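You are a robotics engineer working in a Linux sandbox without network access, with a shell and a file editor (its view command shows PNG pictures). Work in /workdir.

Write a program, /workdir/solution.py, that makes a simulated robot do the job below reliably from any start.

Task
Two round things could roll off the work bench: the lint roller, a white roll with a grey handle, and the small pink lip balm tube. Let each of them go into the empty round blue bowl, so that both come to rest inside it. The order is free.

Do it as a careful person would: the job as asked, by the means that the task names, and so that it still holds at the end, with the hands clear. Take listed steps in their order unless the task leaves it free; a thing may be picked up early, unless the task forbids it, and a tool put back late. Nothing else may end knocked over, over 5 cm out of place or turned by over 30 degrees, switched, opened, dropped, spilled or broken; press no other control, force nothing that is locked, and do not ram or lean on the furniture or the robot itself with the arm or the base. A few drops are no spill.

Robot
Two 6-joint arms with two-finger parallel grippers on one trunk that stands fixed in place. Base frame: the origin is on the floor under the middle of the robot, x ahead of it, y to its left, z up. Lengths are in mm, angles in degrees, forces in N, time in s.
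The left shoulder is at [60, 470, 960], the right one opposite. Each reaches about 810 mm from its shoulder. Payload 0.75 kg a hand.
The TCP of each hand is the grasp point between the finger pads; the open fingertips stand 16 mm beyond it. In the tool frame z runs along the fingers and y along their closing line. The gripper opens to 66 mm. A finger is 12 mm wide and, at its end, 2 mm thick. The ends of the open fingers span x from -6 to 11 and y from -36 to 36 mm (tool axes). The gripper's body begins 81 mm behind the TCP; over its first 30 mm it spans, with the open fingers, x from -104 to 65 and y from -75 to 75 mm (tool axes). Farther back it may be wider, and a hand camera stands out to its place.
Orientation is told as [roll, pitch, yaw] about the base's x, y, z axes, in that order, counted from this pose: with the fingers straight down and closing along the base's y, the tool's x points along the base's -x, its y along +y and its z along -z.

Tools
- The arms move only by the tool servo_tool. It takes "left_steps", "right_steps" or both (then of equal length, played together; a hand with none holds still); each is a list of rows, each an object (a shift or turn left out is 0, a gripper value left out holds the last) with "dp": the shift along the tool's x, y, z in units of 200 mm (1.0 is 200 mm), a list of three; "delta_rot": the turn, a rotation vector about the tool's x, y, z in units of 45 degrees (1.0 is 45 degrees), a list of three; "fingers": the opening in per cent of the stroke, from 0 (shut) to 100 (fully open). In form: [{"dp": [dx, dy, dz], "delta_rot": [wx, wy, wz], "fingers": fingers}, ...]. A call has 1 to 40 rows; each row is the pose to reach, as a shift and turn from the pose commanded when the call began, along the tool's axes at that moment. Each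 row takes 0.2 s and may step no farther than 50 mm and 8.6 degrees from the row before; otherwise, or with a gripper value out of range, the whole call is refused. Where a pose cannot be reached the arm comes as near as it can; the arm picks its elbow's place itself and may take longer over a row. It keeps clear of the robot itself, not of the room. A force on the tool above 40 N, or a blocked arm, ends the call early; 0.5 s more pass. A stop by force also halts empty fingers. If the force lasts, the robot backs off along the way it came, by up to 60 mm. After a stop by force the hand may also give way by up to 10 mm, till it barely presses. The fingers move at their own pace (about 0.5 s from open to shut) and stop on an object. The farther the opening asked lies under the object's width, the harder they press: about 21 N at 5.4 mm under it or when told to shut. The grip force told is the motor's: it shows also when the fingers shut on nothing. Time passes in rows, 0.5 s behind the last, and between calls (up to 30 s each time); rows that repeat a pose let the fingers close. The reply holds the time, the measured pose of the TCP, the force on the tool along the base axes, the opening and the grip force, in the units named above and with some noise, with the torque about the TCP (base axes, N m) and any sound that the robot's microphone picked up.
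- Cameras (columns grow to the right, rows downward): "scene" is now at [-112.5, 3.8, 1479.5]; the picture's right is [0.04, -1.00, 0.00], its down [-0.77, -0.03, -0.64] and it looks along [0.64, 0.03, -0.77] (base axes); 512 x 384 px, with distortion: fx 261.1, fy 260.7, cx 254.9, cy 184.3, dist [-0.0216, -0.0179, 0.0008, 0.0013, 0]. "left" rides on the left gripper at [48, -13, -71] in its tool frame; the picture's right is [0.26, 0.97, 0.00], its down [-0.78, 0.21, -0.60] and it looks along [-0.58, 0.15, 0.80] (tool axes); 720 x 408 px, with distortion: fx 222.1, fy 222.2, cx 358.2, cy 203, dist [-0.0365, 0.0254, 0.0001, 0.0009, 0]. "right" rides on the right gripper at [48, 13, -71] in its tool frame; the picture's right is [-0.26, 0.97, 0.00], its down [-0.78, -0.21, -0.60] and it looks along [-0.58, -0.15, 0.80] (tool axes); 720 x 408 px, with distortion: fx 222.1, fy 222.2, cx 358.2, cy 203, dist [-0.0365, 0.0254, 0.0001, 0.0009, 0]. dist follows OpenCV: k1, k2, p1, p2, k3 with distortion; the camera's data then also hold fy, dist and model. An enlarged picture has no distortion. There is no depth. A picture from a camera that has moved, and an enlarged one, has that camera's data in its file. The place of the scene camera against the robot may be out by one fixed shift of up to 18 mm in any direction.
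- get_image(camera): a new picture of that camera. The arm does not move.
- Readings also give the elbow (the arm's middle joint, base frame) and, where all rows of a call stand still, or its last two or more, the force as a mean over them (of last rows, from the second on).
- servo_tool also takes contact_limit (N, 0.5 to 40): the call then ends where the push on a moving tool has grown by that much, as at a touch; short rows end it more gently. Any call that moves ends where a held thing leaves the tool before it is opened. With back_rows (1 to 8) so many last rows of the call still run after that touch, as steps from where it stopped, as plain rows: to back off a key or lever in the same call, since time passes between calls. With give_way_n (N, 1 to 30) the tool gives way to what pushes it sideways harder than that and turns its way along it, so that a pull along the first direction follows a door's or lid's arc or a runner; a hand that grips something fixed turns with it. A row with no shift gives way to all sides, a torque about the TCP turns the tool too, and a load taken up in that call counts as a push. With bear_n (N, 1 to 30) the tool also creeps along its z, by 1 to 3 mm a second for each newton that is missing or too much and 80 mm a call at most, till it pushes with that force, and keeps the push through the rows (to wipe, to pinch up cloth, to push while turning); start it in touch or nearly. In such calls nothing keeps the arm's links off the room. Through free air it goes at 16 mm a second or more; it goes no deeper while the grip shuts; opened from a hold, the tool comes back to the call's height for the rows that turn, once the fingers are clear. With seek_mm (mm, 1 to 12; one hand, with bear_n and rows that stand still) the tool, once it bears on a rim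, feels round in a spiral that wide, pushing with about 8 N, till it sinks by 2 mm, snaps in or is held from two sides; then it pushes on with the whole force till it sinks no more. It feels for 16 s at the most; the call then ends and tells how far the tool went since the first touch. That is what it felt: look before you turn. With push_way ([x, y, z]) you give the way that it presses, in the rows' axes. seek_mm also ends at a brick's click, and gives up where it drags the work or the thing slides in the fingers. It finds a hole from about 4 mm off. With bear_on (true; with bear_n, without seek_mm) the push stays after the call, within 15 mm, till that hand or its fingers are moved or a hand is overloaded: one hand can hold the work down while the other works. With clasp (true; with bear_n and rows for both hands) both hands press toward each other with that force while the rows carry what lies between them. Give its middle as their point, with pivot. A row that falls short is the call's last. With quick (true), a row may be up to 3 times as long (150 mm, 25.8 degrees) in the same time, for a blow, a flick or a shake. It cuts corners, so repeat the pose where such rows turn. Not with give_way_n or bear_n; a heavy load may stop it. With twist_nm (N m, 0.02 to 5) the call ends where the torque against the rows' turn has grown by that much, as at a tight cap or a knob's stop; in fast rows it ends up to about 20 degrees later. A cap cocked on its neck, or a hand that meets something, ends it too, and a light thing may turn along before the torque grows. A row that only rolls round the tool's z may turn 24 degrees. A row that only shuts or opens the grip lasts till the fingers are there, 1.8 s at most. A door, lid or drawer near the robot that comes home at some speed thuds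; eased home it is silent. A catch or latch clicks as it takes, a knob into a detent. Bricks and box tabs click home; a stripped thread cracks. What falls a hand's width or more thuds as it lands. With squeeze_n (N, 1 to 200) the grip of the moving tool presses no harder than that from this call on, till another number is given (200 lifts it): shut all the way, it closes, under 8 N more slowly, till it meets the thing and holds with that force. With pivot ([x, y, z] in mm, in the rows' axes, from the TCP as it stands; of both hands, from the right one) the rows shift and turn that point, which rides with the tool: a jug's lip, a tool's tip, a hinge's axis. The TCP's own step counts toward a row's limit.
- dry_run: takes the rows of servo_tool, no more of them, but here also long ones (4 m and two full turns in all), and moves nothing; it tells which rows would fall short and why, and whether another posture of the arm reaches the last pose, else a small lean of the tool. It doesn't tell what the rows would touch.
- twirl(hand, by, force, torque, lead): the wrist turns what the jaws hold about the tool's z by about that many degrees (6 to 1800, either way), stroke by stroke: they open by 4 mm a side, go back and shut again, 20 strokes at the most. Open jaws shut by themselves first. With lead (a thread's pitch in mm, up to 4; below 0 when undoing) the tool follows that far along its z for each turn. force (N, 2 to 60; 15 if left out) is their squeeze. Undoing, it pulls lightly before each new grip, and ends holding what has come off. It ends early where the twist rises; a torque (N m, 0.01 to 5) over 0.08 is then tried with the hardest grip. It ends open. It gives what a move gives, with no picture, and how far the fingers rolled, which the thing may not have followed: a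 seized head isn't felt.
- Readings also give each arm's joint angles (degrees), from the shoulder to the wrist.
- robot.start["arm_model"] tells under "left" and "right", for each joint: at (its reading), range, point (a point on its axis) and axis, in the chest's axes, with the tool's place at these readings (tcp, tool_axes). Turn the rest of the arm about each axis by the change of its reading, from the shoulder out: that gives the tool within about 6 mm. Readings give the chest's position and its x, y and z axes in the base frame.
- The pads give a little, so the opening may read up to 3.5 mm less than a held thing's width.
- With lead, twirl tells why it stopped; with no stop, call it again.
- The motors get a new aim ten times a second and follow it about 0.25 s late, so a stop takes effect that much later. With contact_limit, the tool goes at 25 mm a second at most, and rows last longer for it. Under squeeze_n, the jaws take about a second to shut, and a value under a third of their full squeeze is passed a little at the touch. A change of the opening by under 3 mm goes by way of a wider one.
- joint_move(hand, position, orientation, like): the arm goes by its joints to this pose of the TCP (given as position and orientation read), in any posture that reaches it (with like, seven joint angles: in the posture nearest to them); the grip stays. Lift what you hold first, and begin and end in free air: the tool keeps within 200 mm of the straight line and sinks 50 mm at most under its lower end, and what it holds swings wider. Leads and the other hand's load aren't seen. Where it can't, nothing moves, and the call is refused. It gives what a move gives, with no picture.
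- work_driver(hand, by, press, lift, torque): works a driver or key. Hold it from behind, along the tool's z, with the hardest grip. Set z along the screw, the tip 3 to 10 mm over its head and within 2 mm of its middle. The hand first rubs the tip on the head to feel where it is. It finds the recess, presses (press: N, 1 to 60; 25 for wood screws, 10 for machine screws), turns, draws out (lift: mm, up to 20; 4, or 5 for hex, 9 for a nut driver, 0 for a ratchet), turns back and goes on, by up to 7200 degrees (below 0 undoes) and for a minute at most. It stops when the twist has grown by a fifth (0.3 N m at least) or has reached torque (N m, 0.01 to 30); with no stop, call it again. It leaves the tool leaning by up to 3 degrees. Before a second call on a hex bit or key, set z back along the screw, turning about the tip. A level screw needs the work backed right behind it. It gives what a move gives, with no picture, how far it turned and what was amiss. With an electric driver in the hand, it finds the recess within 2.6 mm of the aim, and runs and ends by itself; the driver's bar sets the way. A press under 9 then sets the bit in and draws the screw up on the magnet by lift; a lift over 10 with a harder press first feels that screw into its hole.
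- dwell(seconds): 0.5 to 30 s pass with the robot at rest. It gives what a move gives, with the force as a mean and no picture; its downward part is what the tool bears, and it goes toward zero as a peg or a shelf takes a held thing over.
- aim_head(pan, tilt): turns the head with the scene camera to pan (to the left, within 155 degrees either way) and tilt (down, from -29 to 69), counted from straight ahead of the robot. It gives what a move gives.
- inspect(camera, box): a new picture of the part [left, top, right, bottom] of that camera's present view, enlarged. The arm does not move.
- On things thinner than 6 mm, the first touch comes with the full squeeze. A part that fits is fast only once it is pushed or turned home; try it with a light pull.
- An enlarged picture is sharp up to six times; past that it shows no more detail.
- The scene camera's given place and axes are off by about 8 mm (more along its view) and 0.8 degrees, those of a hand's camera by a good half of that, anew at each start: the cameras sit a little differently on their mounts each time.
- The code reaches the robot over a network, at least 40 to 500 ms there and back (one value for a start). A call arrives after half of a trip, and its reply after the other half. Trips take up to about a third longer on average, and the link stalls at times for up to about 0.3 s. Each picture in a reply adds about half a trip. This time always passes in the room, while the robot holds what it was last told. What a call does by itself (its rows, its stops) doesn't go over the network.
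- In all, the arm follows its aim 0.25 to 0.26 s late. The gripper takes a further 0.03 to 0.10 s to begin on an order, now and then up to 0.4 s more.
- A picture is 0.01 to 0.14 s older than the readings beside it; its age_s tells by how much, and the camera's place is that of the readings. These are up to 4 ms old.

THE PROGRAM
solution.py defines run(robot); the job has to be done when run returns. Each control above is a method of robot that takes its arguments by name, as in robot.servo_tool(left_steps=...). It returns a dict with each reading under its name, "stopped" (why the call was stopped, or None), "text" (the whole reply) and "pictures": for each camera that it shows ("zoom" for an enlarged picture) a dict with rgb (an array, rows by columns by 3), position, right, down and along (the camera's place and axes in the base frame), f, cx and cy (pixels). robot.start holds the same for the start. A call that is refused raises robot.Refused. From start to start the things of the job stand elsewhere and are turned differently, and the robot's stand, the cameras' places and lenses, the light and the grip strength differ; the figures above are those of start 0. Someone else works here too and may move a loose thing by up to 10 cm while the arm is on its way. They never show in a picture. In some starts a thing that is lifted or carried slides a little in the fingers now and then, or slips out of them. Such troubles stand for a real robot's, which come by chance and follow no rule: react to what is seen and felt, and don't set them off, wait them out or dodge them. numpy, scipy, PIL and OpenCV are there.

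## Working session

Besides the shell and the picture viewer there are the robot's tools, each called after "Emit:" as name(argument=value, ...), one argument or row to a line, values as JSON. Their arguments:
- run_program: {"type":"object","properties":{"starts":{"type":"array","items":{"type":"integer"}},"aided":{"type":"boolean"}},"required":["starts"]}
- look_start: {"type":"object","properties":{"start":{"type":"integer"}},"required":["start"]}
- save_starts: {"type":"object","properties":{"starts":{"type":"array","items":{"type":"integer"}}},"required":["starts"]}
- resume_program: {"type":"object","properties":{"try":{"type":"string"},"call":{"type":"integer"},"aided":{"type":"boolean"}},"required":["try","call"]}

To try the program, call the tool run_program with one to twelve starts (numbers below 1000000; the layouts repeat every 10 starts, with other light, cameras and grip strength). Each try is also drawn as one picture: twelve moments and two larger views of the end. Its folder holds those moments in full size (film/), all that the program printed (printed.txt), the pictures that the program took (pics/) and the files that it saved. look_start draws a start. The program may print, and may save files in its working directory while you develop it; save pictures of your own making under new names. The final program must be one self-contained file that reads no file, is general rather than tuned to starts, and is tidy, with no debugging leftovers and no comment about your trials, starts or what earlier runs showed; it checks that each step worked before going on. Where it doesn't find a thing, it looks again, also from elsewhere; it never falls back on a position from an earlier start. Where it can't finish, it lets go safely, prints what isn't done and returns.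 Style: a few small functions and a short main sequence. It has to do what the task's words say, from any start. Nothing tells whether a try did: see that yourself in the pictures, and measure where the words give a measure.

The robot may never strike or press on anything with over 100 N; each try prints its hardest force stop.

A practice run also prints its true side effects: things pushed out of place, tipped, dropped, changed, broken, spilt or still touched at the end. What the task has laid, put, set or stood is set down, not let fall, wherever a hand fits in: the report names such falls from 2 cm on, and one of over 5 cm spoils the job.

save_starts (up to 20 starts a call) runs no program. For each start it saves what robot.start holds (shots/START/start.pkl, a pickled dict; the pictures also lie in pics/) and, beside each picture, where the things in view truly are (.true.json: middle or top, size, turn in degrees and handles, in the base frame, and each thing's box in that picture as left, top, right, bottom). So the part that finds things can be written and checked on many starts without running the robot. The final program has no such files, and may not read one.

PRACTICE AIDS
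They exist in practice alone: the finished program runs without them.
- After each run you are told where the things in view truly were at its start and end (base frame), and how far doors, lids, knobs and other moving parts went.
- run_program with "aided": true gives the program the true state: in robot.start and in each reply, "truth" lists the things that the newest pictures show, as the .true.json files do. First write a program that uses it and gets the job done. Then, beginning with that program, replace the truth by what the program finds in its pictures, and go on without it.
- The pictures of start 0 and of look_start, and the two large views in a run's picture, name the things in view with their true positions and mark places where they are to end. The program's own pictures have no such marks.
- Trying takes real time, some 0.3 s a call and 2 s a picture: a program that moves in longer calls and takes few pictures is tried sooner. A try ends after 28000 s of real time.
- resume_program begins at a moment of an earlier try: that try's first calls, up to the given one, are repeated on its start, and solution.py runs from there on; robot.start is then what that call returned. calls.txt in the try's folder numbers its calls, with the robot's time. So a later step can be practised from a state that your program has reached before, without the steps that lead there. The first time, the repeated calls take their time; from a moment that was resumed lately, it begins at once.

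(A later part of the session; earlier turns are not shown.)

View /workdir/pics/sheet2.png

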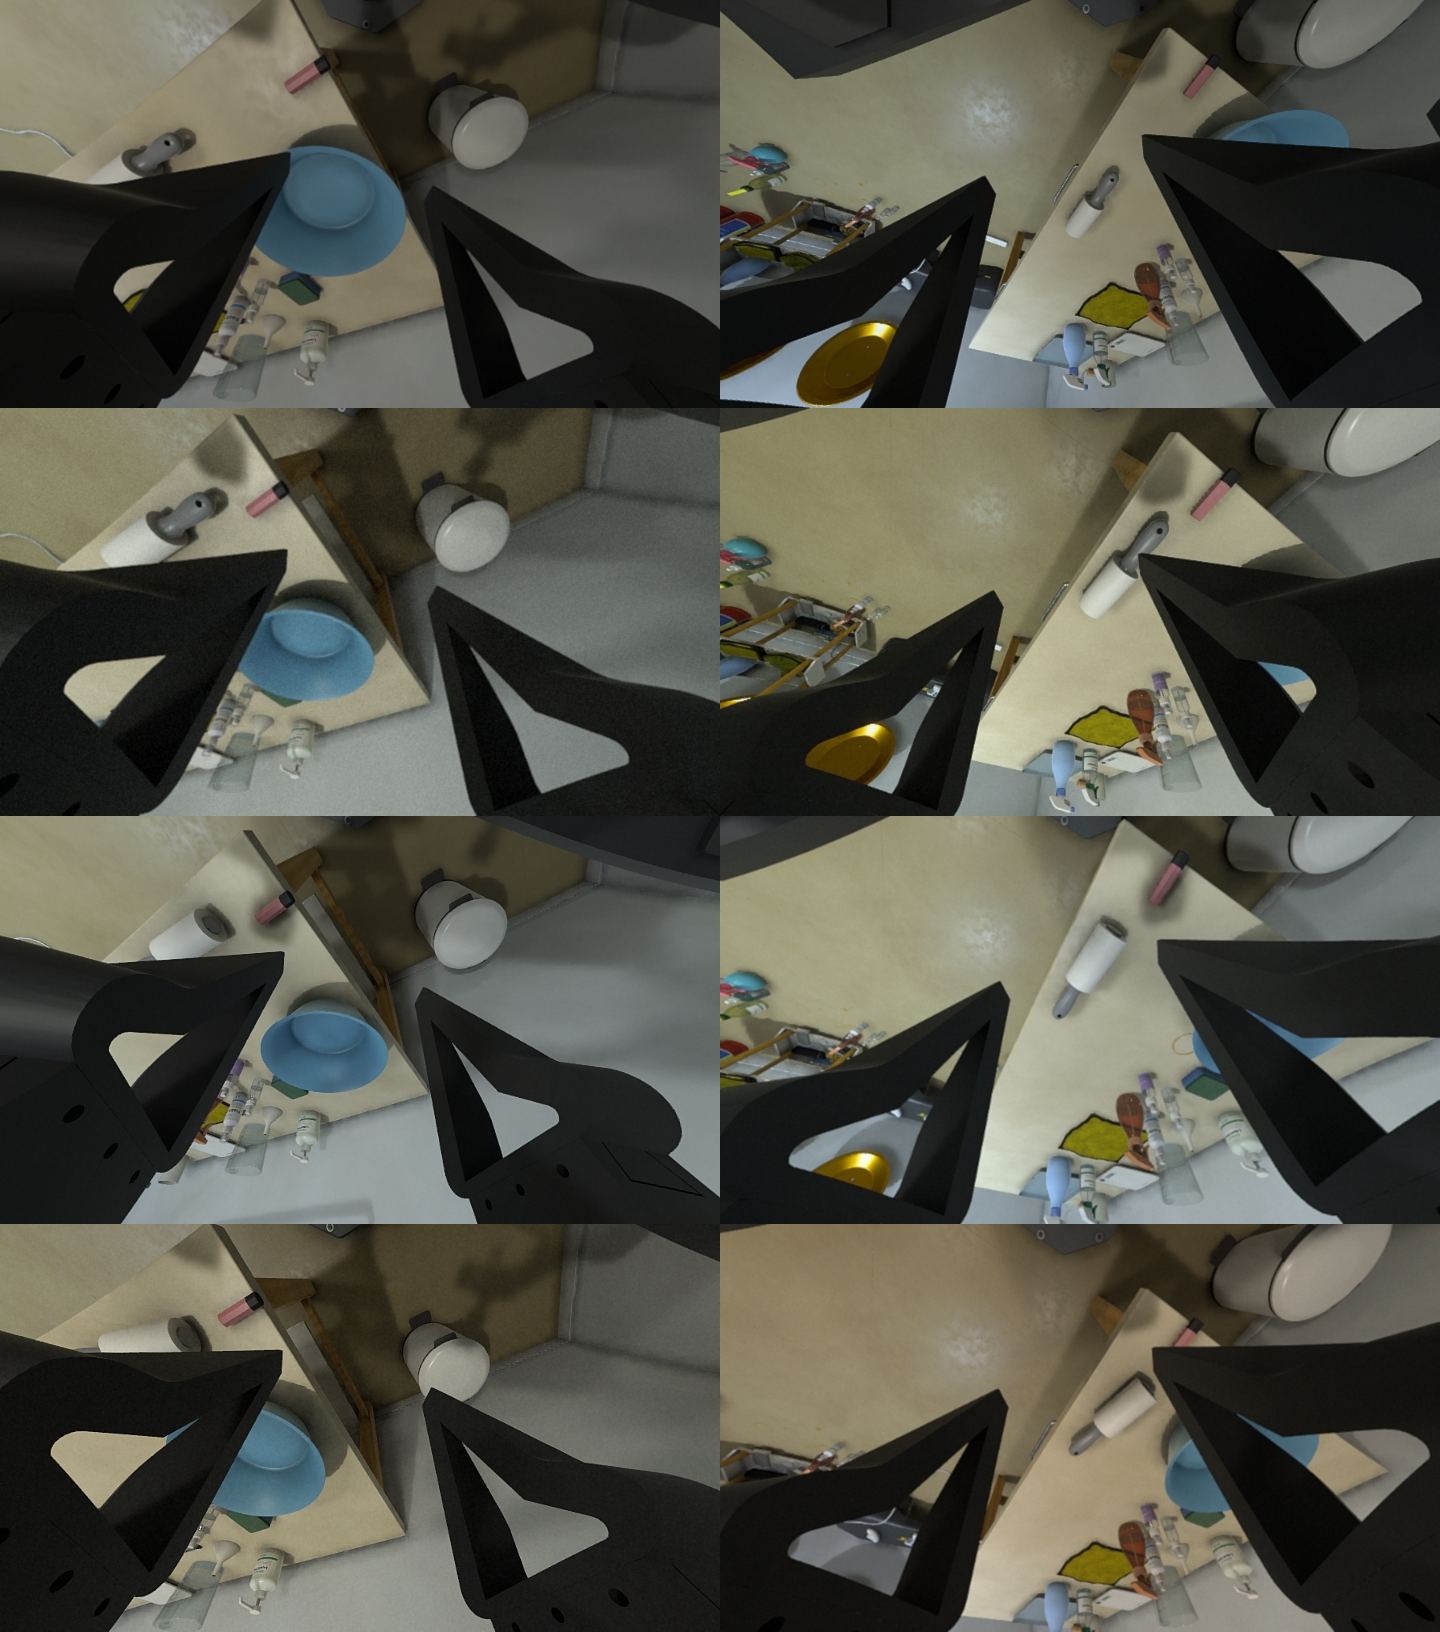

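```bash
mkdir -p /workdir/dev; cd /workdir; cat > dev/lib0.py <<'E'
import pickle
import numpy as np
import cv2
from scipy.spatial.transform import Rotation as Rot
R0 = np.diag([-1.0, 1.0, -1.0])
SH = {"left": np.array([60., 470, 960]), "right": np.array([60., -470, 960])}
def rot_of(o): return Rot.from_euler("xyz", o, degrees=True).as_matrix() @ R0
def hand_rot(yaw, tilt=0.0): return Rot.from_euler("ZY", [yaw, -tilt], degrees=True).as_matrix() @ R0
LOG = []
class Bot:
    def __init__(s, robot):
        s.r = robot; s.last = robot.start; LOG.append(("start", robot.start))
    def call(s, name, **k):
        rep = getattr(s.r, name)(**k)
        LOG.append((name, rep))
        if "left_position" in rep: s.last = rep
        return rep
    def pose(s, h): return np.array(s.last[h + "_position"]), rot_of(s.last[h + "_orientation"])
    def rows(s, h, p, R, step=30., turn=6., n=None, fingers=None):
        p0, Ra = s.pose(h)
        d = Ra.T @ (np.array(p) - p0); w = Rot.from_matrix(Ra.T @ R).as_rotvec(degrees=True)
        n = n or int(max(1, np.ceil(np.linalg.norm(d) / step), np.ceil(np.linalg.norm(w) / turn)))
        out = [{"dp": (d * k / n / 200).tolist(), "delta_rot": (w * k / n / 45).tolist()} for k in range(1, n + 1)]
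        if fingers is not None:
            for o in out: o["fingers"] = fingers
        return out
    def go(s, h, p, R, step=30., fingers=None, **k):
        rep = s.call("servo_tool", **{h + "_steps": s.rows(h, p, R, step, fingers=fingers)}, **k)
        q, Q = s.pose(h)
        print(h, "t", rep["time_s"], "aim", np.round(p, 1), "err", np.round(q - p, 1), np.round(Rot.from_matrix(Q @ R.T).as_rotvec(degrees=True), 1), "F", rep[h + "_contact_force"], "gap", rep[h + "_finger_gap"], rep["stopped"], list(rep["pictures"]))
        return rep
def save(): pickle.dump(LOG, open("log.pkl", "wb"))
E
cat dev/lib0.py - > solution.py <<'E'
def run(robot):
    b = Bot(robot)
    print(robot.start.keys())
    rep = b.call("servo_tool", left_steps=b.rows("left", [260, 380, 1060], hand_rot(-30), n=20), right_steps=b.rows("right", [260, -380, 1060], hand_rot(30), n=20))
    print(rep["text"]); print(rep.keys())
    rep = b.call("aim_head", pan=0, tilt=48); print(rep["text"], rep["pictures"].keys())
    rep = b.call("get_image", camera="scene"); print(rep["text"], rep.keys())
    rep = b.call("inspect", camera="scene", box=[170, 120, 350, 255]); print(rep["text"], {k: (v if k != "rgb" else v.shape) for k, v in rep["pictures"]["zoom"].items()})
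    rep = b.call("inspect", camera="scene", box=[190, 130, 275, 200]); print({k: (v if k != "rgb" else v.shape) for k, v in rep["pictures"]["zoom"].items()})
    rep = b.call("inspect", camera="scene", box=[270, 140, 350, 210])
    T = {t["name"]: t for t in robot.start["truth"]["things"]} if isinstance(robot.start["truth"], dict) else {t["name"]: t for t in robot.start["truth"]}
    print(T)
    c = np.array(T["pink lip balm tube"]["centre"])
    for z in (200, 120, 70, 40):
        b.go("left", c + [0, 0, z], hand_rot(-45, 15))
        b.go("left", c + [0, 0, z], hand_rot(-45, 15))
        b.call("get_image", camera="left")
    rep = b.call("inspect", camera="left", box=[260, 50, 460, 250]); print({k: (v if k != "rgb" else v.shape) for k, v in rep["pictures"]["zoom"].items()})
    b.call("inspect", camera="scene", box=[180, 130, 310, 240])
    b.go("left", c + [0, 0, 200], hand_rot(-45, 15))
    b.go("left", [330, 0, 1100], hand_rot(-90, 0))
    b.call("inspect", camera="scene", box=[180, 60, 330, 210])
    b.go("left", [330, 0, 1100], hand_rot(-90, 60))
    b.call("inspect", camera="scene", box=[150, 60, 330, 210])
    save()
E
```

```text
(no output)
```

Emit:
run_program(
  starts=[0],
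  aided=true,
)

```text
start 0: the program ran to its end; ended at 24 s after 25 calls; force stops 0; side effects: none; picture: runs/003_start0/film.png
truly, at the start (base frame, mm): lint roller middle [528.0, -178.0, 786.0], turned -20.0 degrees; blue wash bowl middle [566.0, 113.0, 806.0], turned -135.0 degrees; pink lip balm tube middle [344.0, 51.0, 770.0], turned -135.0 degrees
truly, at the end (base frame, mm): lint roller middle [528.0, -178.0, 786.0], turned -20.0 degrees; blue wash bowl middle [566.0, 113.0, 806.0], turned -135.0 degrees; pink lip balm tube middle [344.0, 51.0, 770.0], turned -135.0 degrees
truly, parts that move: lavender mist bottle button slides from 0 (shut) to 4 (open) mm: -0 at the start, -0 to -0 on the way, -0 at the end; left bench drawer slides from 0 (shut) to 310 (open) mm: 0 at the start, 0 to 0 on the way, 0 at the end
03]), 'right': array([-6.e-04, -1.e+00,  0.e+00]), 'down': array([-7.426e-01,  5.000e-04, -6.697e-01]), 'along': array([ 6.697e-01, -4.000e-04, -7.426e-01]), 'f': 737.4, 'cx': 241.7, 'cy': 183.0, 'age_s': 0.029, 'rgb': (384, 512, 3)}
{'position': array([-1.0910e+02, -1.0000e-01,  1.4837e+03]), 'right': array([-6.e-04, -1.e+00,  0.e+00]), 'down': array([-7.426e-01,  5.000e-04, -6.697e-01]), 'along': array([ 6.697e-01, -4.000e-04, -7.426e-01]), 'f': 1424.6, 'cx': 378.9, 'cy': 297.7, 'age_s': 0.042, 'rgb': (384, 512, 3)}
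{'lint roller': {'name': 'lint roller', 'centre': [528.0, -178.0, 786.0], 'size': [182.0, 51.0, 51.0], 'yaw': -20.0, 'tilt': 0, 'foot_top_z': [760.0, 811.0], 'handles': [[483.0, -162.0, 786.0]]}, 'blue wash bowl': {'name': 'blue wash bowl', 'centre': [566.0, 113.0, 806.0], 'size': [252.0, 246.0, 93.0], 'yaw': -135.0, 'tilt': 0, 'foot_top_z': [760.0, 853.0]}, 'pink lip balm tube': {'name': 'pink lip balm tube', 'centre': [344.0, 51.0, 770.0], 'size': [20.0, 20.0, 66.0], 'yaw': -135.0, 'tilt': 90, 'foot_top_z': [756.0, 783.0]}}
left t 9.6 aim [344.  51. 970.] err [-3.3  5.7 -0.3] [ 0.8  0.3 -0.2] F [-8.7, 14.3, -2.6] gap 66.1 None []
left t 10.4 aim [344.  51. 970.] err [-0.1  0.2  0.2] [ 0.1 -0.5 -0.2] F [-9.6, 16.6, -3.6] gap 66.1 None []
left t 11.8 aim [344.  51. 890.] err [ 2.2 -6.2  7.6] [-1.1 -0.6  0.1] F [2.2, -3.5, 5.7] gap 66.1 None []
left t 12.7 aim [344.  51. 890.] err [-1.  -1.2 -1.6] [-0.2  0.1  0.1] F [0.1, -1.3, 4.5] gap 66.1 None []
left t 13.9 aim [344.  51. 840.] err [-1.   0.   0.3] [ 0.1  0.2 -0.1] F [1.6, -4.7, 5.6] gap 66.1 None []
left t 14.8 aim [344.  51. 840.] err [-0.5  0.8 -1.7] [ 0.1  0.3 -0. ] F [-1.6, 1.2, 4.3] gap 66.1 None []
left t 15.8 aim [344.  51. 810.] err [ 2.8 -1.4  1.6] [-0.  -0.4 -0.1] F [2.9, -4.7, 4.4] gap 66.1 None []
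left t 16.7 aim [344.  51. 810.] err [ 0.3  1.8 -3.6] [ 0.1 -0.1  0.3] F [3.8, -4.8, 2.9] gap 66.1 None []
{'position': array([288.8,  89.2, 862.5]), 'right': array([ 0.5048,  0.8608, -0.0646]), 'down': array([ 0.5675, -0.2745,  0.7763]), 'along': array([ 0.6505, -0.4285, -0.6271]), 'f': 451.3, 'cx': 356.7, 'cy': 315.1, 'age_s': 0.048, 'rgb': (411, 720, 3)}
left t 19.1 aim [344.  51. 970.] err [ -1.1   3.5 -21.8] [2.2 1.4 0.4] F [-0.9, 2.9, -8.8] gap 66.1 None []
left t 21.2 aim [ 330    0 1100] err [  3.   15.7 -16.5] [-4.6 -2.2 11. ] F [-6.3, 11.3, -5.5] gap 66.1 None []
left t 24.0 aim [ 330    0 1100] err [  0.8  -5.1 -14.2] [ 1.3  0.9 -0.9] F [13.3, -14.3, 3.0] gap 66.1 None []
```

```bash
cd /workdir/runs/003_start0; ls . pics film; head -c 4000 printed.txt; cat calls.txt | cut -c1-150
```

```text
.:
calls.txt
film
film.png
log.pkl
pics
printed.txt
solution.py

film:
00_0s.png
01_6s.png
02_6s.png
03_6s.png
04_6s.png
05_12s.png
06_12s.png
07_17s.png
08_17s.png
09_24s.png
10_24s.png
11_24s.png

pics:
000_left.json
000_left.png
000_right.json
000_right.png
000_scene.json
000_scene.png
004_scene.json
004_scene.png
005_zoom.json
005_zoom.png
006_zoom.json
006_zoom.png
007_zoom.json
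007_zoom.png
010_left.json
010_left.png
014_left.json
014_left.png
017_left.json
017_left.png
020_left.json
020_left.png
022_zoom.json
022_zoom.png
023_zoom.json
023_zoom.png
026_zoom.json
026_zoom.png
029_zoom.json
029_zoom.png
dict_keys(['stopped', 'text', 'time_s', 'left_position', 'left_orientation', 'left_contact_force', 'left_moment', 'left_finger_gap', 'left_gripper_force', 'left_joint angles', 'left_elbow', 'right_position', 'right_orientation', 'right_contact_force', 'right_moment', 'right_finger_gap', 'right_gripper_force', 'right_joint angles', 'right_elbow', 'chest position', 'chest axes', 'head pan, tilt', 'truth', 'pictures', 'arm_model'])
time_s: 4.6
left_position: [261.3, 378.7, 1059.8]
left_orientation: [-0.5, -0.3, -29.8]
left_contact_force: [10.6, -5.7, 4.9]
left_moment: [-0.09, -0.35, 0.05]
left_finger_gap: 66.1
left_gripper_force: 0.0
left_joint angles: [23.9, -26.4, 0.0, 115.5, 0.5, 90.6, -6.0]
left_elbow: [-13.0, 502.1, 1255.1]
right_position: [261.7, -378.4, 1059.6]
right_orientation: [0.6, 0.1, 29.9]
right_contact_force: [7.9, 4.7, 3.9]
right_moment: [-0.05, -0.03, -0.05]
right_finger_gap: 66.1
right_gripper_force: 0.1
right_joint angles: [23.9, -26.0, 0.0, 115.3, 0.6, 90.9, -6.0]
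right_elbow: [-11.1, -502.1, 1256.0]
left joints allow a turn about the tool's z of: [160.0, -180.0]
right joints allow a turn about the tool's z of: [180.0, -160.0]
chest position: [0.1, -0.2, 959.9]
chest axes: [[1.0, 0.0, 0.0], [0.0, 1.0, 0.0], [0.0, 0.0, 1.0]]
head pan, tilt: [2.3, 50.5]
dict_keys(['stopped', 'text', 'time_s', 'left_position', 'left_orientation', 'left_contact_force', 'left_moment', 'left_finger_gap', 'left_gripper_force', 'left_joint angles', 'left_elbow', 'right_position', 'right_orientation', 'right_contact_force', 'right_moment', 'right_finger_gap', 'right_gripper_force', 'right_joint angles', 'right_elbow', "left joints allow a turn about the tool's z of", "right joints allow a turn about the tool's z of", 'chest position', 'chest axes', 'head pan, tilt', 'truth', 'pictures'])
time_s: 5.8
left_position: [260.9, 379.5, 1059.5]
left_orientation: [-0.5, -0.3, -29.8]
left_contact_force: [9.1, -6.0, 5.3]
left_moment: [-0.05, -0.35, 0.04]
left_finger_gap: 66.1
left_gripper_force: 0.1
left_joint angles: [23.8, -26.5, 0.0, 115.7, 0.5, 90.6, -6.1]
left_elbow: [-14.0, 502.0, 1255.1]
right_position: [261.4, -379.3, 1059.5]
right_orientation: [0.6, 0.1, 29.9]
right_contact_force: [8.6, 4.8, 4.4]
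right_moment: [-0.01, -0.15, -0.04]
right_finger_gap: 66.1
right_gripper_force: 0.1
right_joint angles: [23.7, -26.0, 0.0, 115.4, 0.6, 90.9, -6.2]
right_elbow: [-11.9, -500.9, 1255.9]
chest position: [0.1, -0.2, 959.9]
chest axes: [[1.0, 0.0, 0.0], [0.0, 1.0, 0.0], [0.0, 0.0, 1.0]]
head pan, tilt: [0.0, 48.0] dict_keys([])
taken dict_keys(['stopped', 'text', 'taken', 'truth', 'pictures'])
2.82 times; it has an f, cx and cy of its own {'position': array([-1.0910e+02, -1.0000e-01,  1.4837e+03]), 'right': array([-6.e-04, -1.e+00,  0.e+00]), 'down': array([-7.426e-01,  5.000e-04, -6.697e-01]), 'along': array([ 6.697e-01, -4.000e-04, -7.426e-01]), 'f': 737.4, 'cx': 241.7, 'cy': 183.0, 'age_s': 0.029, 'rgb': (384, 512, 3)}
{'position': array([-1.0910e+02, -1.0000e-01,  1.4837e+03]), 'right': array([-6.e-04, -1.e+00,  0.e+00]), 'down': array([-7.426e-01,  5.000e-04, -6.697e-01]), 'along': array([ 6.697e-01, -4.000e-04, -7.426e-01]), 'f': 1424.6, 'cx': 378.9, 'cy': 297.7, 'age_s': 0.042, 'rgb': (384, 512, 3)}
{'lint roller': {'name': 'lint roller', 'centre': [528.0, -178.0, 786.0], 'size': [182.0, 51.0, 51.0], 'yaw': -20.0, 'tilt': 0, 'foot_top_z': [760.0, 811.0], 'handles': [[483.0, -162.0, 786.0]]}, 'blue wash bowl': {'name': 'blue wash bowl', 'centre': [566.0, 113.0, 806.0], 'size': [252.0, 246.0, 93.0], 'yaw': -135.0, 'tilt': 0, 'foot_top_z': [760.0, 853.0]}, 'pink lip balm tube': {'name': 'pink lip balm tube', 'centre': [344.0, 51.0, 770.0], 'size': [20.0, 20.0, 66.0], 'yaw': -135.0, 'tilt': 90, 'foot_top_z': [756.0, 783.0]}}
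left t 9.6 aim [344.  51. 970.] err [-3.3  5.7 -0.3] [ 0.8  0.3 -0.2] F [-8.7, 14.3, -2.6] gap 66.1 None []
left t 10.4 aim [344.  51. 970.] err [-0.1  0.2  0.2] [ 0.1 -0.5 -0.2] F [-9.6, 16.6, -3.6] gap 66.1 None []
left t 111 4.6 s servo_tool
2 5.8 s aim_head
3 5.9 s get_image
4 6.1 s inspect
5 6.3 s inspect
6 6.5 s inspect
7 9.6 s servo_tool
8 10.4 s servo_tool
9 10.5 s get_image
10 11.8 s servo_tool
11 12.7 s servo_tool
12 12.8 s get_image
13 13.9 s servo_tool
14 14.8 s servo_tool
15 14.9 s get_image
16 15.8 s servo_tool
17 16.7 s servo_tool
18 16.9 s get_image
19 17.0 s inspect
20 17.2 s inspect
21 19.1 s servo_tool
22 21.2 s servo_tool
23 21.3 s inspect
24 24.0 s servo_tool
25 24.1 s inspect
```

View /workdir/runs/003_start0/film.png

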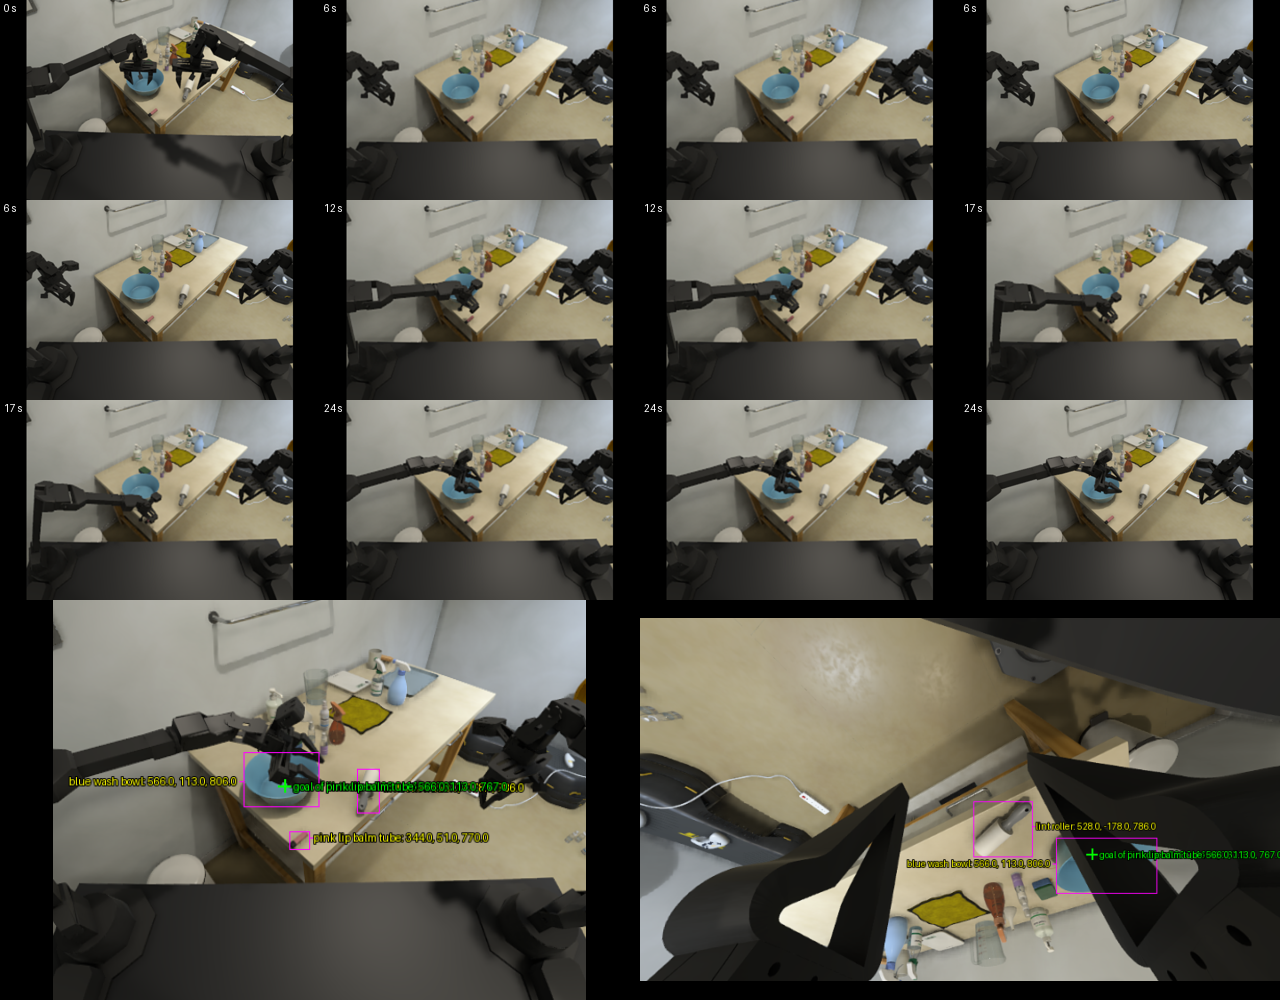

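```bash
cd /workdir; cat > dev/sheet.py <<'E'
import sys, cv2, numpy as np
def sheet(ims, out, cols=3, w=None, h=None):
    ims=[cv2.imread(i) if isinstance(i,str) else i for i in ims]
    if w: ims=[cv2.resize(i,(w,int(i.shape[0]*w/i.shape[1])),interpolation=cv2.INTER_AREA if i.shape[1]>w else cv2.INTER_CUBIC) for i in ims]
    W=max(i.shape[1] for i in ims); H=h or max(i.shape[0] for i in ims)
    rows=(len(ims)+cols-1)//cols
    S=np.zeros((rows*H,cols*W,3),np.uint8)
    for k,i in enumerate(ims):
        i=i[:H]
        S[k//cols*H:k//cols*H+i.shape[0],k%cols*W:k%cols*W+i.shape[1]]=i
    cv2.imwrite(out,S)
if __name__=='__main__':
    sheet(sys.argv[4:],sys.argv[1],int(sys.argv[2]),int(sys.argv[3]) or None)
E
P=runs/003_start0/pics; python3 dev/sheet.py pics/a.png 3 0 $P/00[567]_zoom.png $P/02[369]_zoom.png; python3 dev/sheet.py pics/b.png 2 0 $P/01[047]_left.png $P/020_left.png $P/022_zoom.png
```

```text
(no output)
```

View /workdir/pics/a.png

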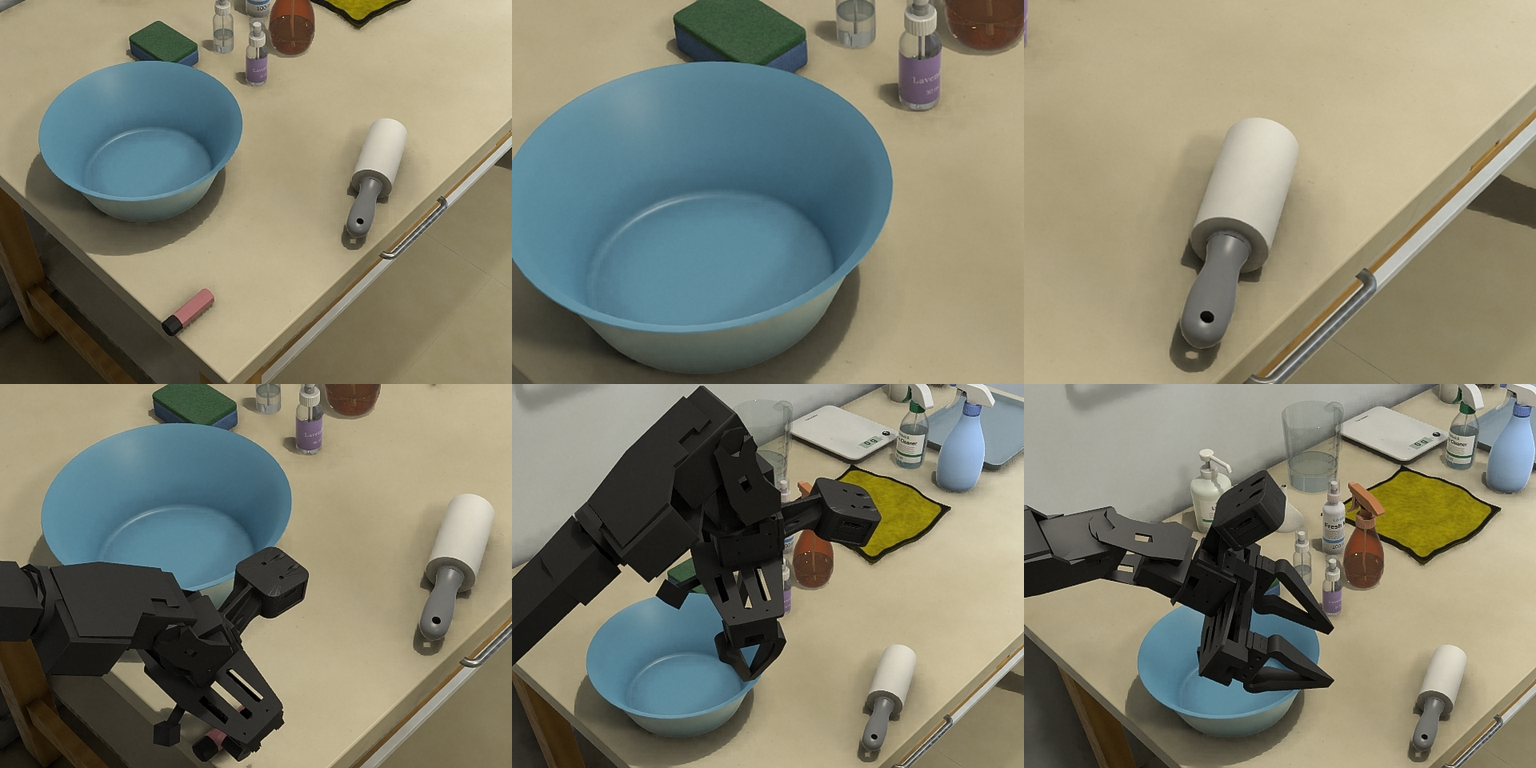

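View /workdir/pics/b.png

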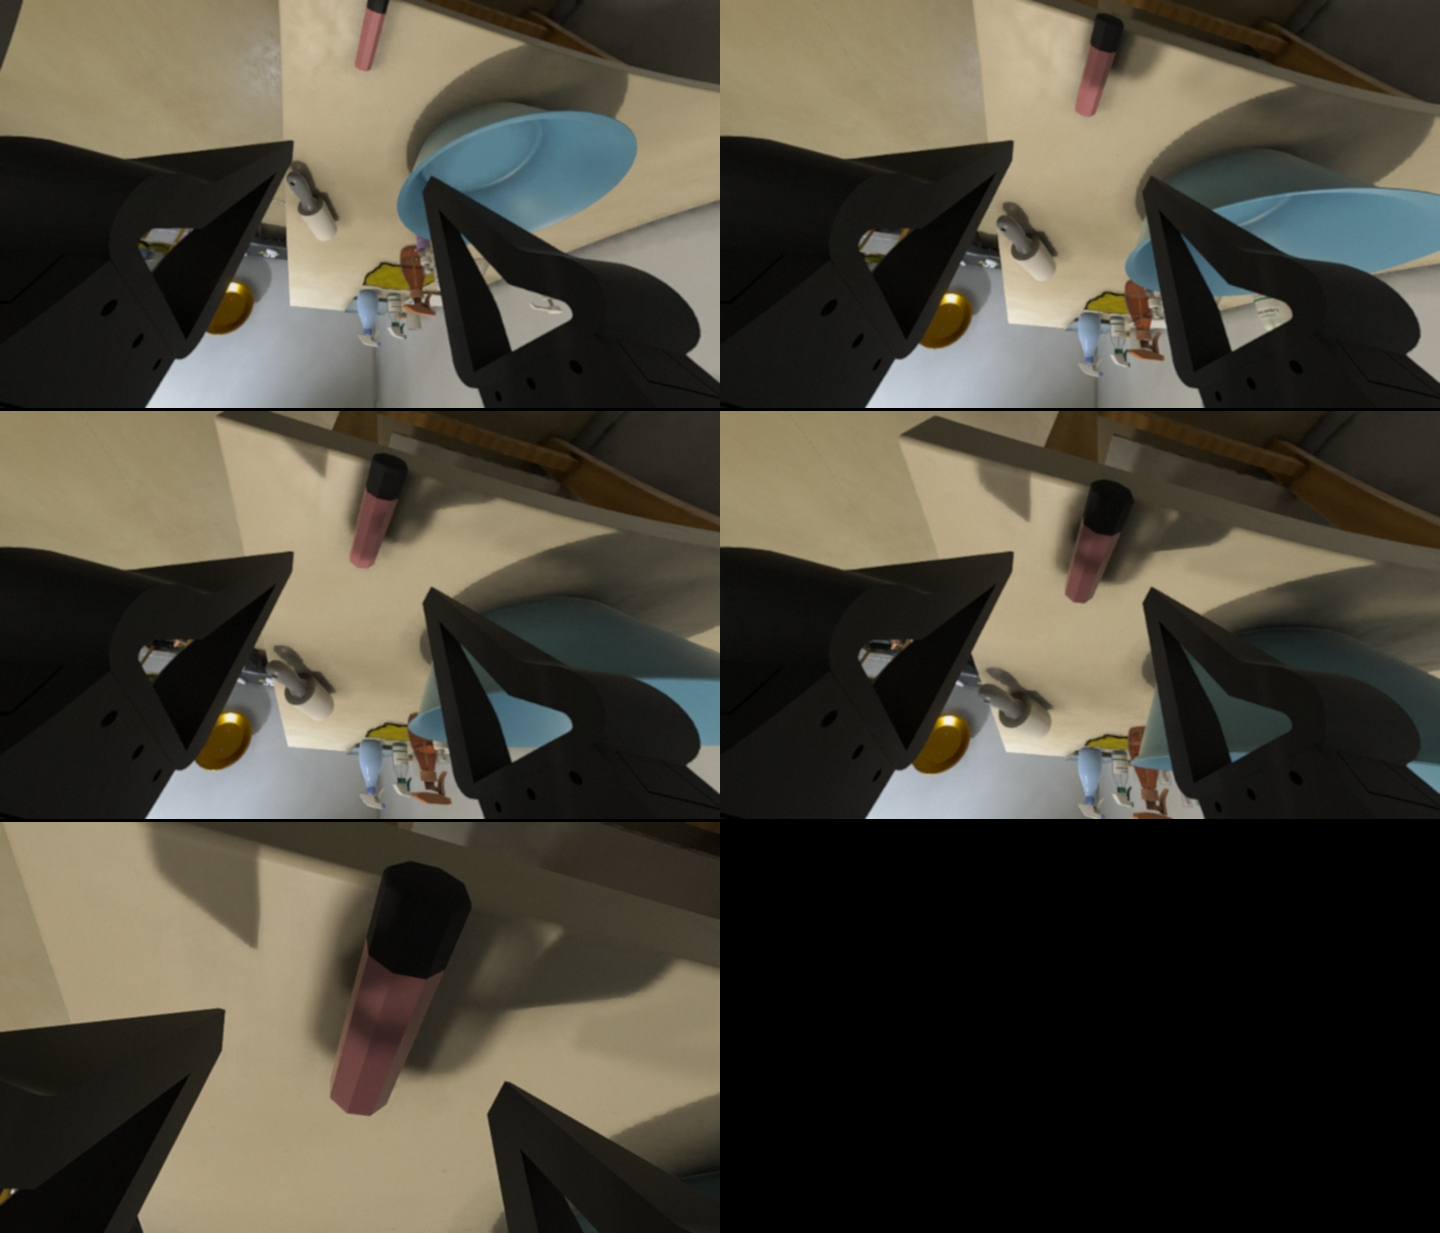

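```bash
cd /workdir; cat > dev/lib1.py <<'E'
import pickle
import numpy as np
import cv2
from scipy.spatial.transform import Rotation as Rot
np.set_printoptions(suppress=True, precision=1)
R0 = np.diag([-1.0, 1.0, -1.0])
SH = {"left": np.array([60., 470, 960]), "right": np.array([60., -470, 960])}
def rot_of(o): return Rot.from_euler("xyz", o, degrees=True).as_matrix() @ R0
def hand_rot(yaw, tilt=0.0): return Rot.from_euler("ZY", [yaw, -tilt], degrees=True).as_matrix() @ R0
LOG = []
class Bot:
    def __init__(s, robot):
        s.r = robot; s.last = robot.start; LOG.append(("start", robot.start, None))
        s.cmd = {h: s.pose(h) for h in SH}
    def call(s, name, tag=None, **k):
        rep = getattr(s.r, name)(**k)
        LOG.append((name, rep, tag))
        if "left_position" in rep: s.last = rep
        return rep
    def pose(s, h): return np.array(s.last[h + "_position"]), rot_of(s.last[h + "_orientation"])
    def rows(s, h, p, R, step=30., turn=6., n=None, fingers=None, hold=0):
        p0, Ra = s.cmd[h]
        d = Ra.T @ (np.array(p) - p0); w = Rot.from_matrix(Ra.T @ R).as_rotvec(degrees=True)
        n = n or int(max(1, np.ceil(np.linalg.norm(d) / step), np.ceil(np.linalg.norm(w) / turn)))
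        out = [{"dp": (d * k / n / 200).tolist(), "delta_rot": (w * k / n / 45).tolist()} for k in list(range(1, n + 1)) + [n] * hold]
        if fingers is not None:
            for o in out: o["fingers"] = fingers
        s.cmd[h] = (np.array(p, float), R)
        return out
    def show(s, h, what=""):
        q, Q = s.pose(h); p, R = s.cmd[h]; rep = s.last
        print(what, h[0], "t", rep["time_s"], "cmd", p, "err", q - p, Rot.from_matrix(Q @ R.T).as_rotvec(degrees=True), "F", rep[h + "_contact_force"], "gap", rep[h + "_finger_gap"], rep["stopped"] or "")
    def go(s, h, p, R, step=30., fingers=None, hold=0, **k):
        rep = s.call("servo_tool", **{h + "_steps": s.rows(h, p, R, step, fingers=fingers, hold=hold)}, **k)
        s.show(h)
        return rep
    def dwell(s, h, t):
        s.call("dwell", seconds=t); s.show(h, "dwell")
def save(): pickle.dump(LOG, open("log.pkl", "wb"))
def truth(rep):
    t = rep["truth"]
    return {k["name"]: k for k in (t["things"] if isinstance(t, dict) else t)}
E
cat dev/lib1.py - > solution.py <<'E'
def run(robot):
    b = Bot(robot)
    rep = b.call("servo_tool", left_steps=b.rows("left", [260, 380, 1060], hand_rot(-30), n=20), right_steps=b.rows("right", [260, -380, 1060], hand_rot(30), n=20))
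    b.show("left"); b.dwell("left", 1); b.dwell("left", 2)
    T = truth(robot.start)
    c = np.array(T["pink lip balm tube"]["centre"]) + [50, -50, 0]
    c[2] = 0
    R = hand_rot(-45, 15)
    b.go("left", c + [0, 0, 970], R); b.dwell("left", 1); b.dwell("left", 2)
    b.go("left", c + [0, 0, 820], R); b.dwell("left", 1); b.dwell("left", 2)
    b.go("left", c + [0, 0, 970], R); b.dwell("left", 1); b.dwell("left", 2)
    b.go("left", c + [0, 0, 820], R, hold=3); b.dwell("left", 1)
    for z in range(800, 756, -3):
        b.go("left", c + [0, 0, z], R, hold=2)
    b.go("left", c + [0, 0, 840], R, hold=2)
    b.go("left", c + [0, 0, 815], R, hold=2)
    rep = b.go("left", c + [0, 0, 755], R, step=4, contact_limit=4); print(rep["text"][:400])
    b.dwell("left", 1)
    b.go("left", c + [0, 0, 755], R, hold=2)
    b.go("left", c + [0, 0, 805], R, hold=2)
    b.dwell("left", 1)
    rep = b.call("dry_run", left_steps=b.rows("left", [700, 100, 800], hand_rot(-30, 15), n=5)); print(rep["text"], rep.keys())
    save()
E
```

```text
(no output)
```

Emit:
run_program(
  starts=[0],
  aided=true,
)

```text
start 0: the program ran to its end; ended at 61 s after 37 calls; force stops 0; side effects: none; picture: runs/004_start0/film.png
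truly, at the start (base frame, mm): lint roller middle [528.0, -178.0, 786.0], turned -20.0 degrees; blue wash bowl middle [566.0, 113.0, 806.0], turned -135.0 degrees; pink lip balm tube middle [344.0, 51.0, 770.0], turned -135.0 degrees
truly, at the end (base frame, mm): lint roller middle [528.0, -178.0, 786.0], turned -20.0 degrees; blue wash bowl middle [566.0, 113.0, 806.0], turned -135.0 degrees; pink lip balm tube middle [344.0, 51.0, 770.0], turned -135.0 degrees; lavender mist pump middle [757.0, -35.0, 808.0], turned -50.0 degrees; lavender mist bottle button middle [757.0, -35.0, 857.0], slid to -0.0 (shut 0.0, open 4.0); clear spray hood middle [757.0, -35.0, 855.0], turned -50.0 degrees; lavender mist bottle middle [757.0, -35.0, 800.0], turned -50.0 degrees; left bench drawer middle [684.0, -122.0, 633.0], slid to 0.0 (shut 0.0, open 310.0); sponge middle [813.0, 106.0, 776.0]; small clear mist pump middle [834.0, 14.0, 808.0], turned -105.0 degrees; clear spray hood middle [834.0, 14.0, 855.0], turned -105.0 degrees; small clear mist bottle middle [834.0, 14.0, 800.0], turned -105.0 degrees
truly, parts that move: lavender mist bottle button slides from 0 (shut) to 4 (open) mm: -0 at the start, -0 to -0 on the way, -0 at the end; left bench drawer slides from 0 (shut) to 310 (open) mm: 0 at the start, 0 to 0 on the way, 0 at the end; small clear mist bottle button on the bench slides from 0 (shut) to 4 (open) mm: -0 at the start, -0 to -0 on the way, -0 at the end
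 39.5 cmd [394.   1. 785.] err [ 0.8 -0.5  5.8] [-0.1 -0.2  0.1] F [-4.1, 5.2, 5.6] gap 66.1 
 l t 40.7 cmd [394.   1. 782.] err [ 0.9 -1.2  6.4] [-0.1 -0.3  0.1] F [-2.1, 3.2, 5.6] gap 66.1 
 l t 42.0 cmd [394.   1. 779.] err [ 1.  -1.2  7.1] [-0.1 -0.3  0.1] F [-2.0, 3.3, 5.1] gap 66.1 
 l t 43.2 cmd [394.   1. 776.] err [ 1.  -1.3  7. ] [-0.1 -0.3  0. ] F [-1.9, 3.8, 4.6] gap 66.1 
 l t 44.4 cmd [394.   1. 773.] err [ 1.  -1.4  7.4] [-0.1 -0.3  0. ] F [-1.8, 2.4, 6.1] gap 65.9 
 l t 45.7 cmd [394.   1. 770.] err [ 1.2 -1.7 10.3] [-0.3 -0.4 -0.1] F [0.9, -2.5, 11.1] gap 65.7 
 l t 46.9 cmd [394.   1. 767.] err [ 1.2 -1.9 13.2] [-0.3 -0.4 -0.2] F [-2.4, 2.8, 13.2] gap 65.5 
 l t 48.1 cmd [394.   1. 764.] err [ 1.2 -2.2 16.4] [-0.3 -0.6 -0.4] F [-8.6, 11.5, 16.9] gap 65.3 
 l t 49.3 cmd [394.   1. 761.] err [ 1.3 -2.4 19.4] [-0.3 -0.6 -0.7] F [-11.3, 15.4, 19.6] gap 65.3 
 l t 50.6 cmd [394.   1. 758.] err [ 1.4 -2.7 22.3] [-0.3 -0.7 -0.9] F [-9.9, 15.5, 23.4] gap 65.0 
 l t 52.2 cmd [394.   1. 840.] err [ -3.5   6.4 -19.7] [2.  1.1 0.3] F [-3.0, 3.8, -8.3] gap 66.1 
 l t 53.4 cmd [394.   1. 815.] err [ 1.  -1.2  6.6] [-0.3 -0.3  0.1] F [4.8, -7.3, 4.4] gap 66.1 
 l t 55.2 cmd [394.   1. 755.] err [ 2.  -2.4 49.2] [-0.4 -0.4  0. ] F [9.2, -15.4, -1.2] gap 66.1 stopped in row 6 (left hand): the force on the tool changed by as much as was asked; the commanded pose now lies on the row's line, as far along as the tool got
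time_s: 55.2
left_position: [396.0, -1.4, 804.2]
left_orientation: [0.0, -15.5, -45.0]
left_contact_force: [9.2, -15.4, -1.2]
left_moment: [0.07, 0.08, 0.06]
left_finger_gap: 66.1
left_gripper_force: 0.0
left_joint angles: [55.5, 45.6, 0.0, 70.2, -3.7, 49.0, 12.5]
left_elbow: [205.0, 258.9, 1126.9]
right_position: [259.9, -380.5, 1059.7]
right_orientation: [0.7, 0.0, 29.9]
right_contact_force: [0.
dwell l t 56.9 cmd [394.   1. 755.] err [ 1.8 -2.2 49.1] [-0.4 -0.4  0. ] F [4.2, -5.5, -2.0] gap 66.1 
 l t 58.1 cmd [394.   1. 755.] err [ 1.8 -2.2 49.2] [-0.3 -0.4  0. ] F [3.7, -5.1, -2.6] gap 66.1 
 l t 59.5 cmd [394.   1. 805.] err [-1.6  2.4 36.6] [1.2 0.5 0.3] F [-2.5, 3.2, -8.7] gap 66.1 
dwell l t 61.1 cmd [394.   1. 805.] err [-1.4  2.2 37.8] [1.1 0.5 0.3] F [-0.5, 1.8, -7.8] gap 66.1 
left hand would fall short: row 3, 4, 5 (row 3: joint 2 at its end (1 is at the shoulder); short by 15.0 mm and 1.0 degrees; no clear posture reaches the last pose from here) dict_keys(['stopped', 'text', 'left hand would fall short', 'truth', 'pictures'])
```

```bash
cd /workdir; cat runs/004*/printed.txt
```

```text
 l t 4.6 cmd [ 260.  380. 1060.] err [ 1.3 -1.3 -0.2] [-0.6 -0.   0.2] F [10.6, -5.7, 4.9] gap 66.1 
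dwell l t 6.2 cmd [ 260.  380. 1060.] err [ 0.8 -0.4 -0.6] [-0.5  0.1  0.2] F [7.2, -4.2, 3.0] gap 66.1 
dwell l t 8.9 cmd [ 260.  380. 1060.] err [ 0.4 -0.2 -0.8] [-0.5  0.1  0.2] F [7.2, -4.5, 2.6] gap 66.1 
 l t 12.3 cmd [394.   1. 970.] err [-0.9  4.3  3.2] [-0.  -0.   0.5] F [-13.4, 20.9, -6.6] gap 66.1 
dwell l t 13.9 cmd [394.   1. 970.] err [0.  3.2 3.4] [-0.1 -0.1  0.5] F [-13.0, 22.0, -7.1] gap 66.1 
dwell l t 16.6 cmd [394.   1. 970.] err [0.1 2.8 3.7] [-0.1 -0.1  0.5] F [-10.2, 17.3, -4.7] gap 66.1 
 l t 18.2 cmd [394.   1. 820.] err [ 2.1 -1.2  9.5] [-0.4 -0.4  0.1] F [3.6, -5.1, 5.4] gap 66.1 
dwell l t 19.8 cmd [394.   1. 820.] err [ 1.9 -0.8  8.5] [-0.4 -0.4  0.1] F [2.5, -3.2, 5.8] gap 66.1 
dwell l t 22.4 cmd [394.   1. 820.] err [ 1.3 -0.8  7.3] [-0.2 -0.4  0.1] F [1.7, -1.9, 4.7] gap 66.1 
 l t 24.0 cmd [394.   1. 970.] err [ -0.2   3.4 -21.1] [1.9 1.1 0.4] F [-2.2, 2.5, -7.8] gap 66.1 
dwell l t 25.6 cmd [394.   1. 970.] err [ -0.1   3.1 -19.2] [1.8 1.  0.4] F [-2.2, 1.9, -7.8] gap 66.1 
dwell l t 28.2 cmd [394.   1. 970.] err [  0.1   2.9 -17.4] [1.6 0.9 0.4] F [0.1, 0.6, -6.8] gap 66.1 
 l t 30.5 cmd [394.   1. 820.] err [ 1.5 -0.9  9. ] [-0.4 -0.4  0.2] F [3.6, -4.6, 6.2] gap 66.1 
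dwell l t 32.1 cmd [394.   1. 820.] err [ 1.1 -0.9  8.1] [-0.4 -0.4  0.1] F [3.4, -3.0, 5.5] gap 66.1 
 l t 33.3 cmd [394.   1. 800.] err [ 1.1 -1.1  9.2] [-0.4 -0.4  0.1] F [5.0, -6.2, 5.5] gap 66.1 
 l t 34.6 cmd [394.   1. 797.] err [ 0.9 -0.4  6.6] [-0.1 -0.3  0.1] F [-2.0, 3.4, 4.3] gap 66.1 
 l t 35.9 cmd [394.   1. 794.] err [ 0.8 -0.5  6.4] [-0.1 -0.3  0.1] F [-3.6, 5.2, 4.3] gap 66.1 
 l t 37.1 cmd [394.   1. 791.] err [ 1.  -0.9  7. ] [-0.2 -0.4  0.1] F [-1.1, 1.8, 5.0] gap 66.1 
 l t 38.3 cmd [394.   1. 788.] err [ 1.3 -1.3  7.1] [-0.3 -0.4  0.1] F [2.5, -4.0, 4.6] gap 66.1 
 l t 39.5 cmd [394.   1. 785.] err [ 0.8 -0.5  5.8] [-0.1 -0.2  0.1] F [-4.1, 5.2, 5.6] gap 66.1 
 l t 40.7 cmd [394.   1. 782.] err [ 0.9 -1.2  6.4] [-0.1 -0.3  0.1] F [-2.1, 3.2, 5.6] gap 66.1 
 l t 42.0 cmd [394.   1. 779.] err [ 1.  -1.2  7.1] [-0.1 -0.3  0.1] F [-2.0, 3.3, 5.1] gap 66.1 
 l t 43.2 cmd [394.   1. 776.] err [ 1.  -1.3  7. ] [-0.1 -0.3  0. ] F [-1.9, 3.8, 4.6] gap 66.1 
 l t 44.4 cmd [394.   1. 773.] err [ 1.  -1.4  7.4] [-0.1 -0.3  0. ] F [-1.8, 2.4, 6.1] gap 65.9 
 l t 45.7 cmd [394.   1. 770.] err [ 1.2 -1.7 10.3] [-0.3 -0.4 -0.1] F [0.9, -2.5, 11.1] gap 65.7 
 l t 46.9 cmd [394.   1. 767.] err [ 1.2 -1.9 13.2] [-0.3 -0.4 -0.2] F [-2.4, 2.8, 13.2] gap 65.5 
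 l t 48.1 cmd [394.   1. 764.] err [ 1.2 -2.2 16.4] [-0.3 -0.6 -0.4] F [-8.6, 11.5, 16.9] gap 65.3 
 l t 49.3 cmd [394.   1. 761.] err [ 1.3 -2.4 19.4] [-0.3 -0.6 -0.7] F [-11.3, 15.4, 19.6] gap 65.3 
 l t 50.6 cmd [394.   1. 758.] err [ 1.4 -2.7 22.3] [-0.3 -0.7 -0.9] F [-9.9, 15.5, 23.4] gap 65.0 
 l t 52.2 cmd [394.   1. 840.] err [ -3.5   6.4 -19.7] [2.  1.1 0.3] F [-3.0, 3.8, -8.3] gap 66.1 
 l t 53.4 cmd [394.   1. 815.] err [ 1.  -1.2  6.6] [-0.3 -0.3  0.1] F [4.8, -7.3, 4.4] gap 66.1 
 l t 55.2 cmd [394.   1. 755.] err [ 2.  -2.4 49.2] [-0.4 -0.4  0. ] F [9.2, -15.4, -1.2] gap 66.1 stopped in row 6 (left hand): the force on the tool changed by as much as was asked; the commanded pose now lies on the row's line, as far along as the tool got
time_s: 55.2
left_position: [396.0, -1.4, 804.2]
left_orientation: [0.0, -15.5, -45.0]
left_contact_force: [9.2, -15.4, -1.2]
left_moment: [0.07, 0.08, 0.06]
left_finger_gap: 66.1
left_gripper_force: 0.0
left_joint angles: [55.5, 45.6, 0.0, 70.2, -3.7, 49.0, 12.5]
left_elbow: [205.0, 258.9, 1126.9]
right_position: [259.9, -380.5, 1059.7]
right_orientation: [0.7, 0.0, 29.9]
right_contact_force: [0.
dwell l t 56.9 cmd [394.   1. 755.] err [ 1.8 -2.2 49.1] [-0.4 -0.4  0. ] F [4.2, -5.5, -2.0] gap 66.1 
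 l t 58.1 cmd [394.   1. 755.] err [ 1.8 -2.2 49.2] [-0.3 -0.4  0. ] F [3.7, -5.1, -2.6] gap 66.1 
 l t 59.5 cmd [394.   1. 805.] err [-1.6  2.4 36.6] [1.2 0.5 0.3] F [-2.5, 3.2, -8.7] gap 66.1 
dwell l t 61.1 cmd [394.   1. 805.] err [-1.4  2.2 37.8] [1.1 0.5 0.3] F [-0.5, 1.8, -7.8] gap 66.1 
left hand would fall short: row 3, 4, 5 (row 3: joint 2 at its end (1 is at the shoulder); short by 15.0 mm and 1.0 degrees; no clear posture reaches the last pose from here) dict_keys(['stopped', 'text', 'left hand would fall short', 'truth', 'pictures'])
```

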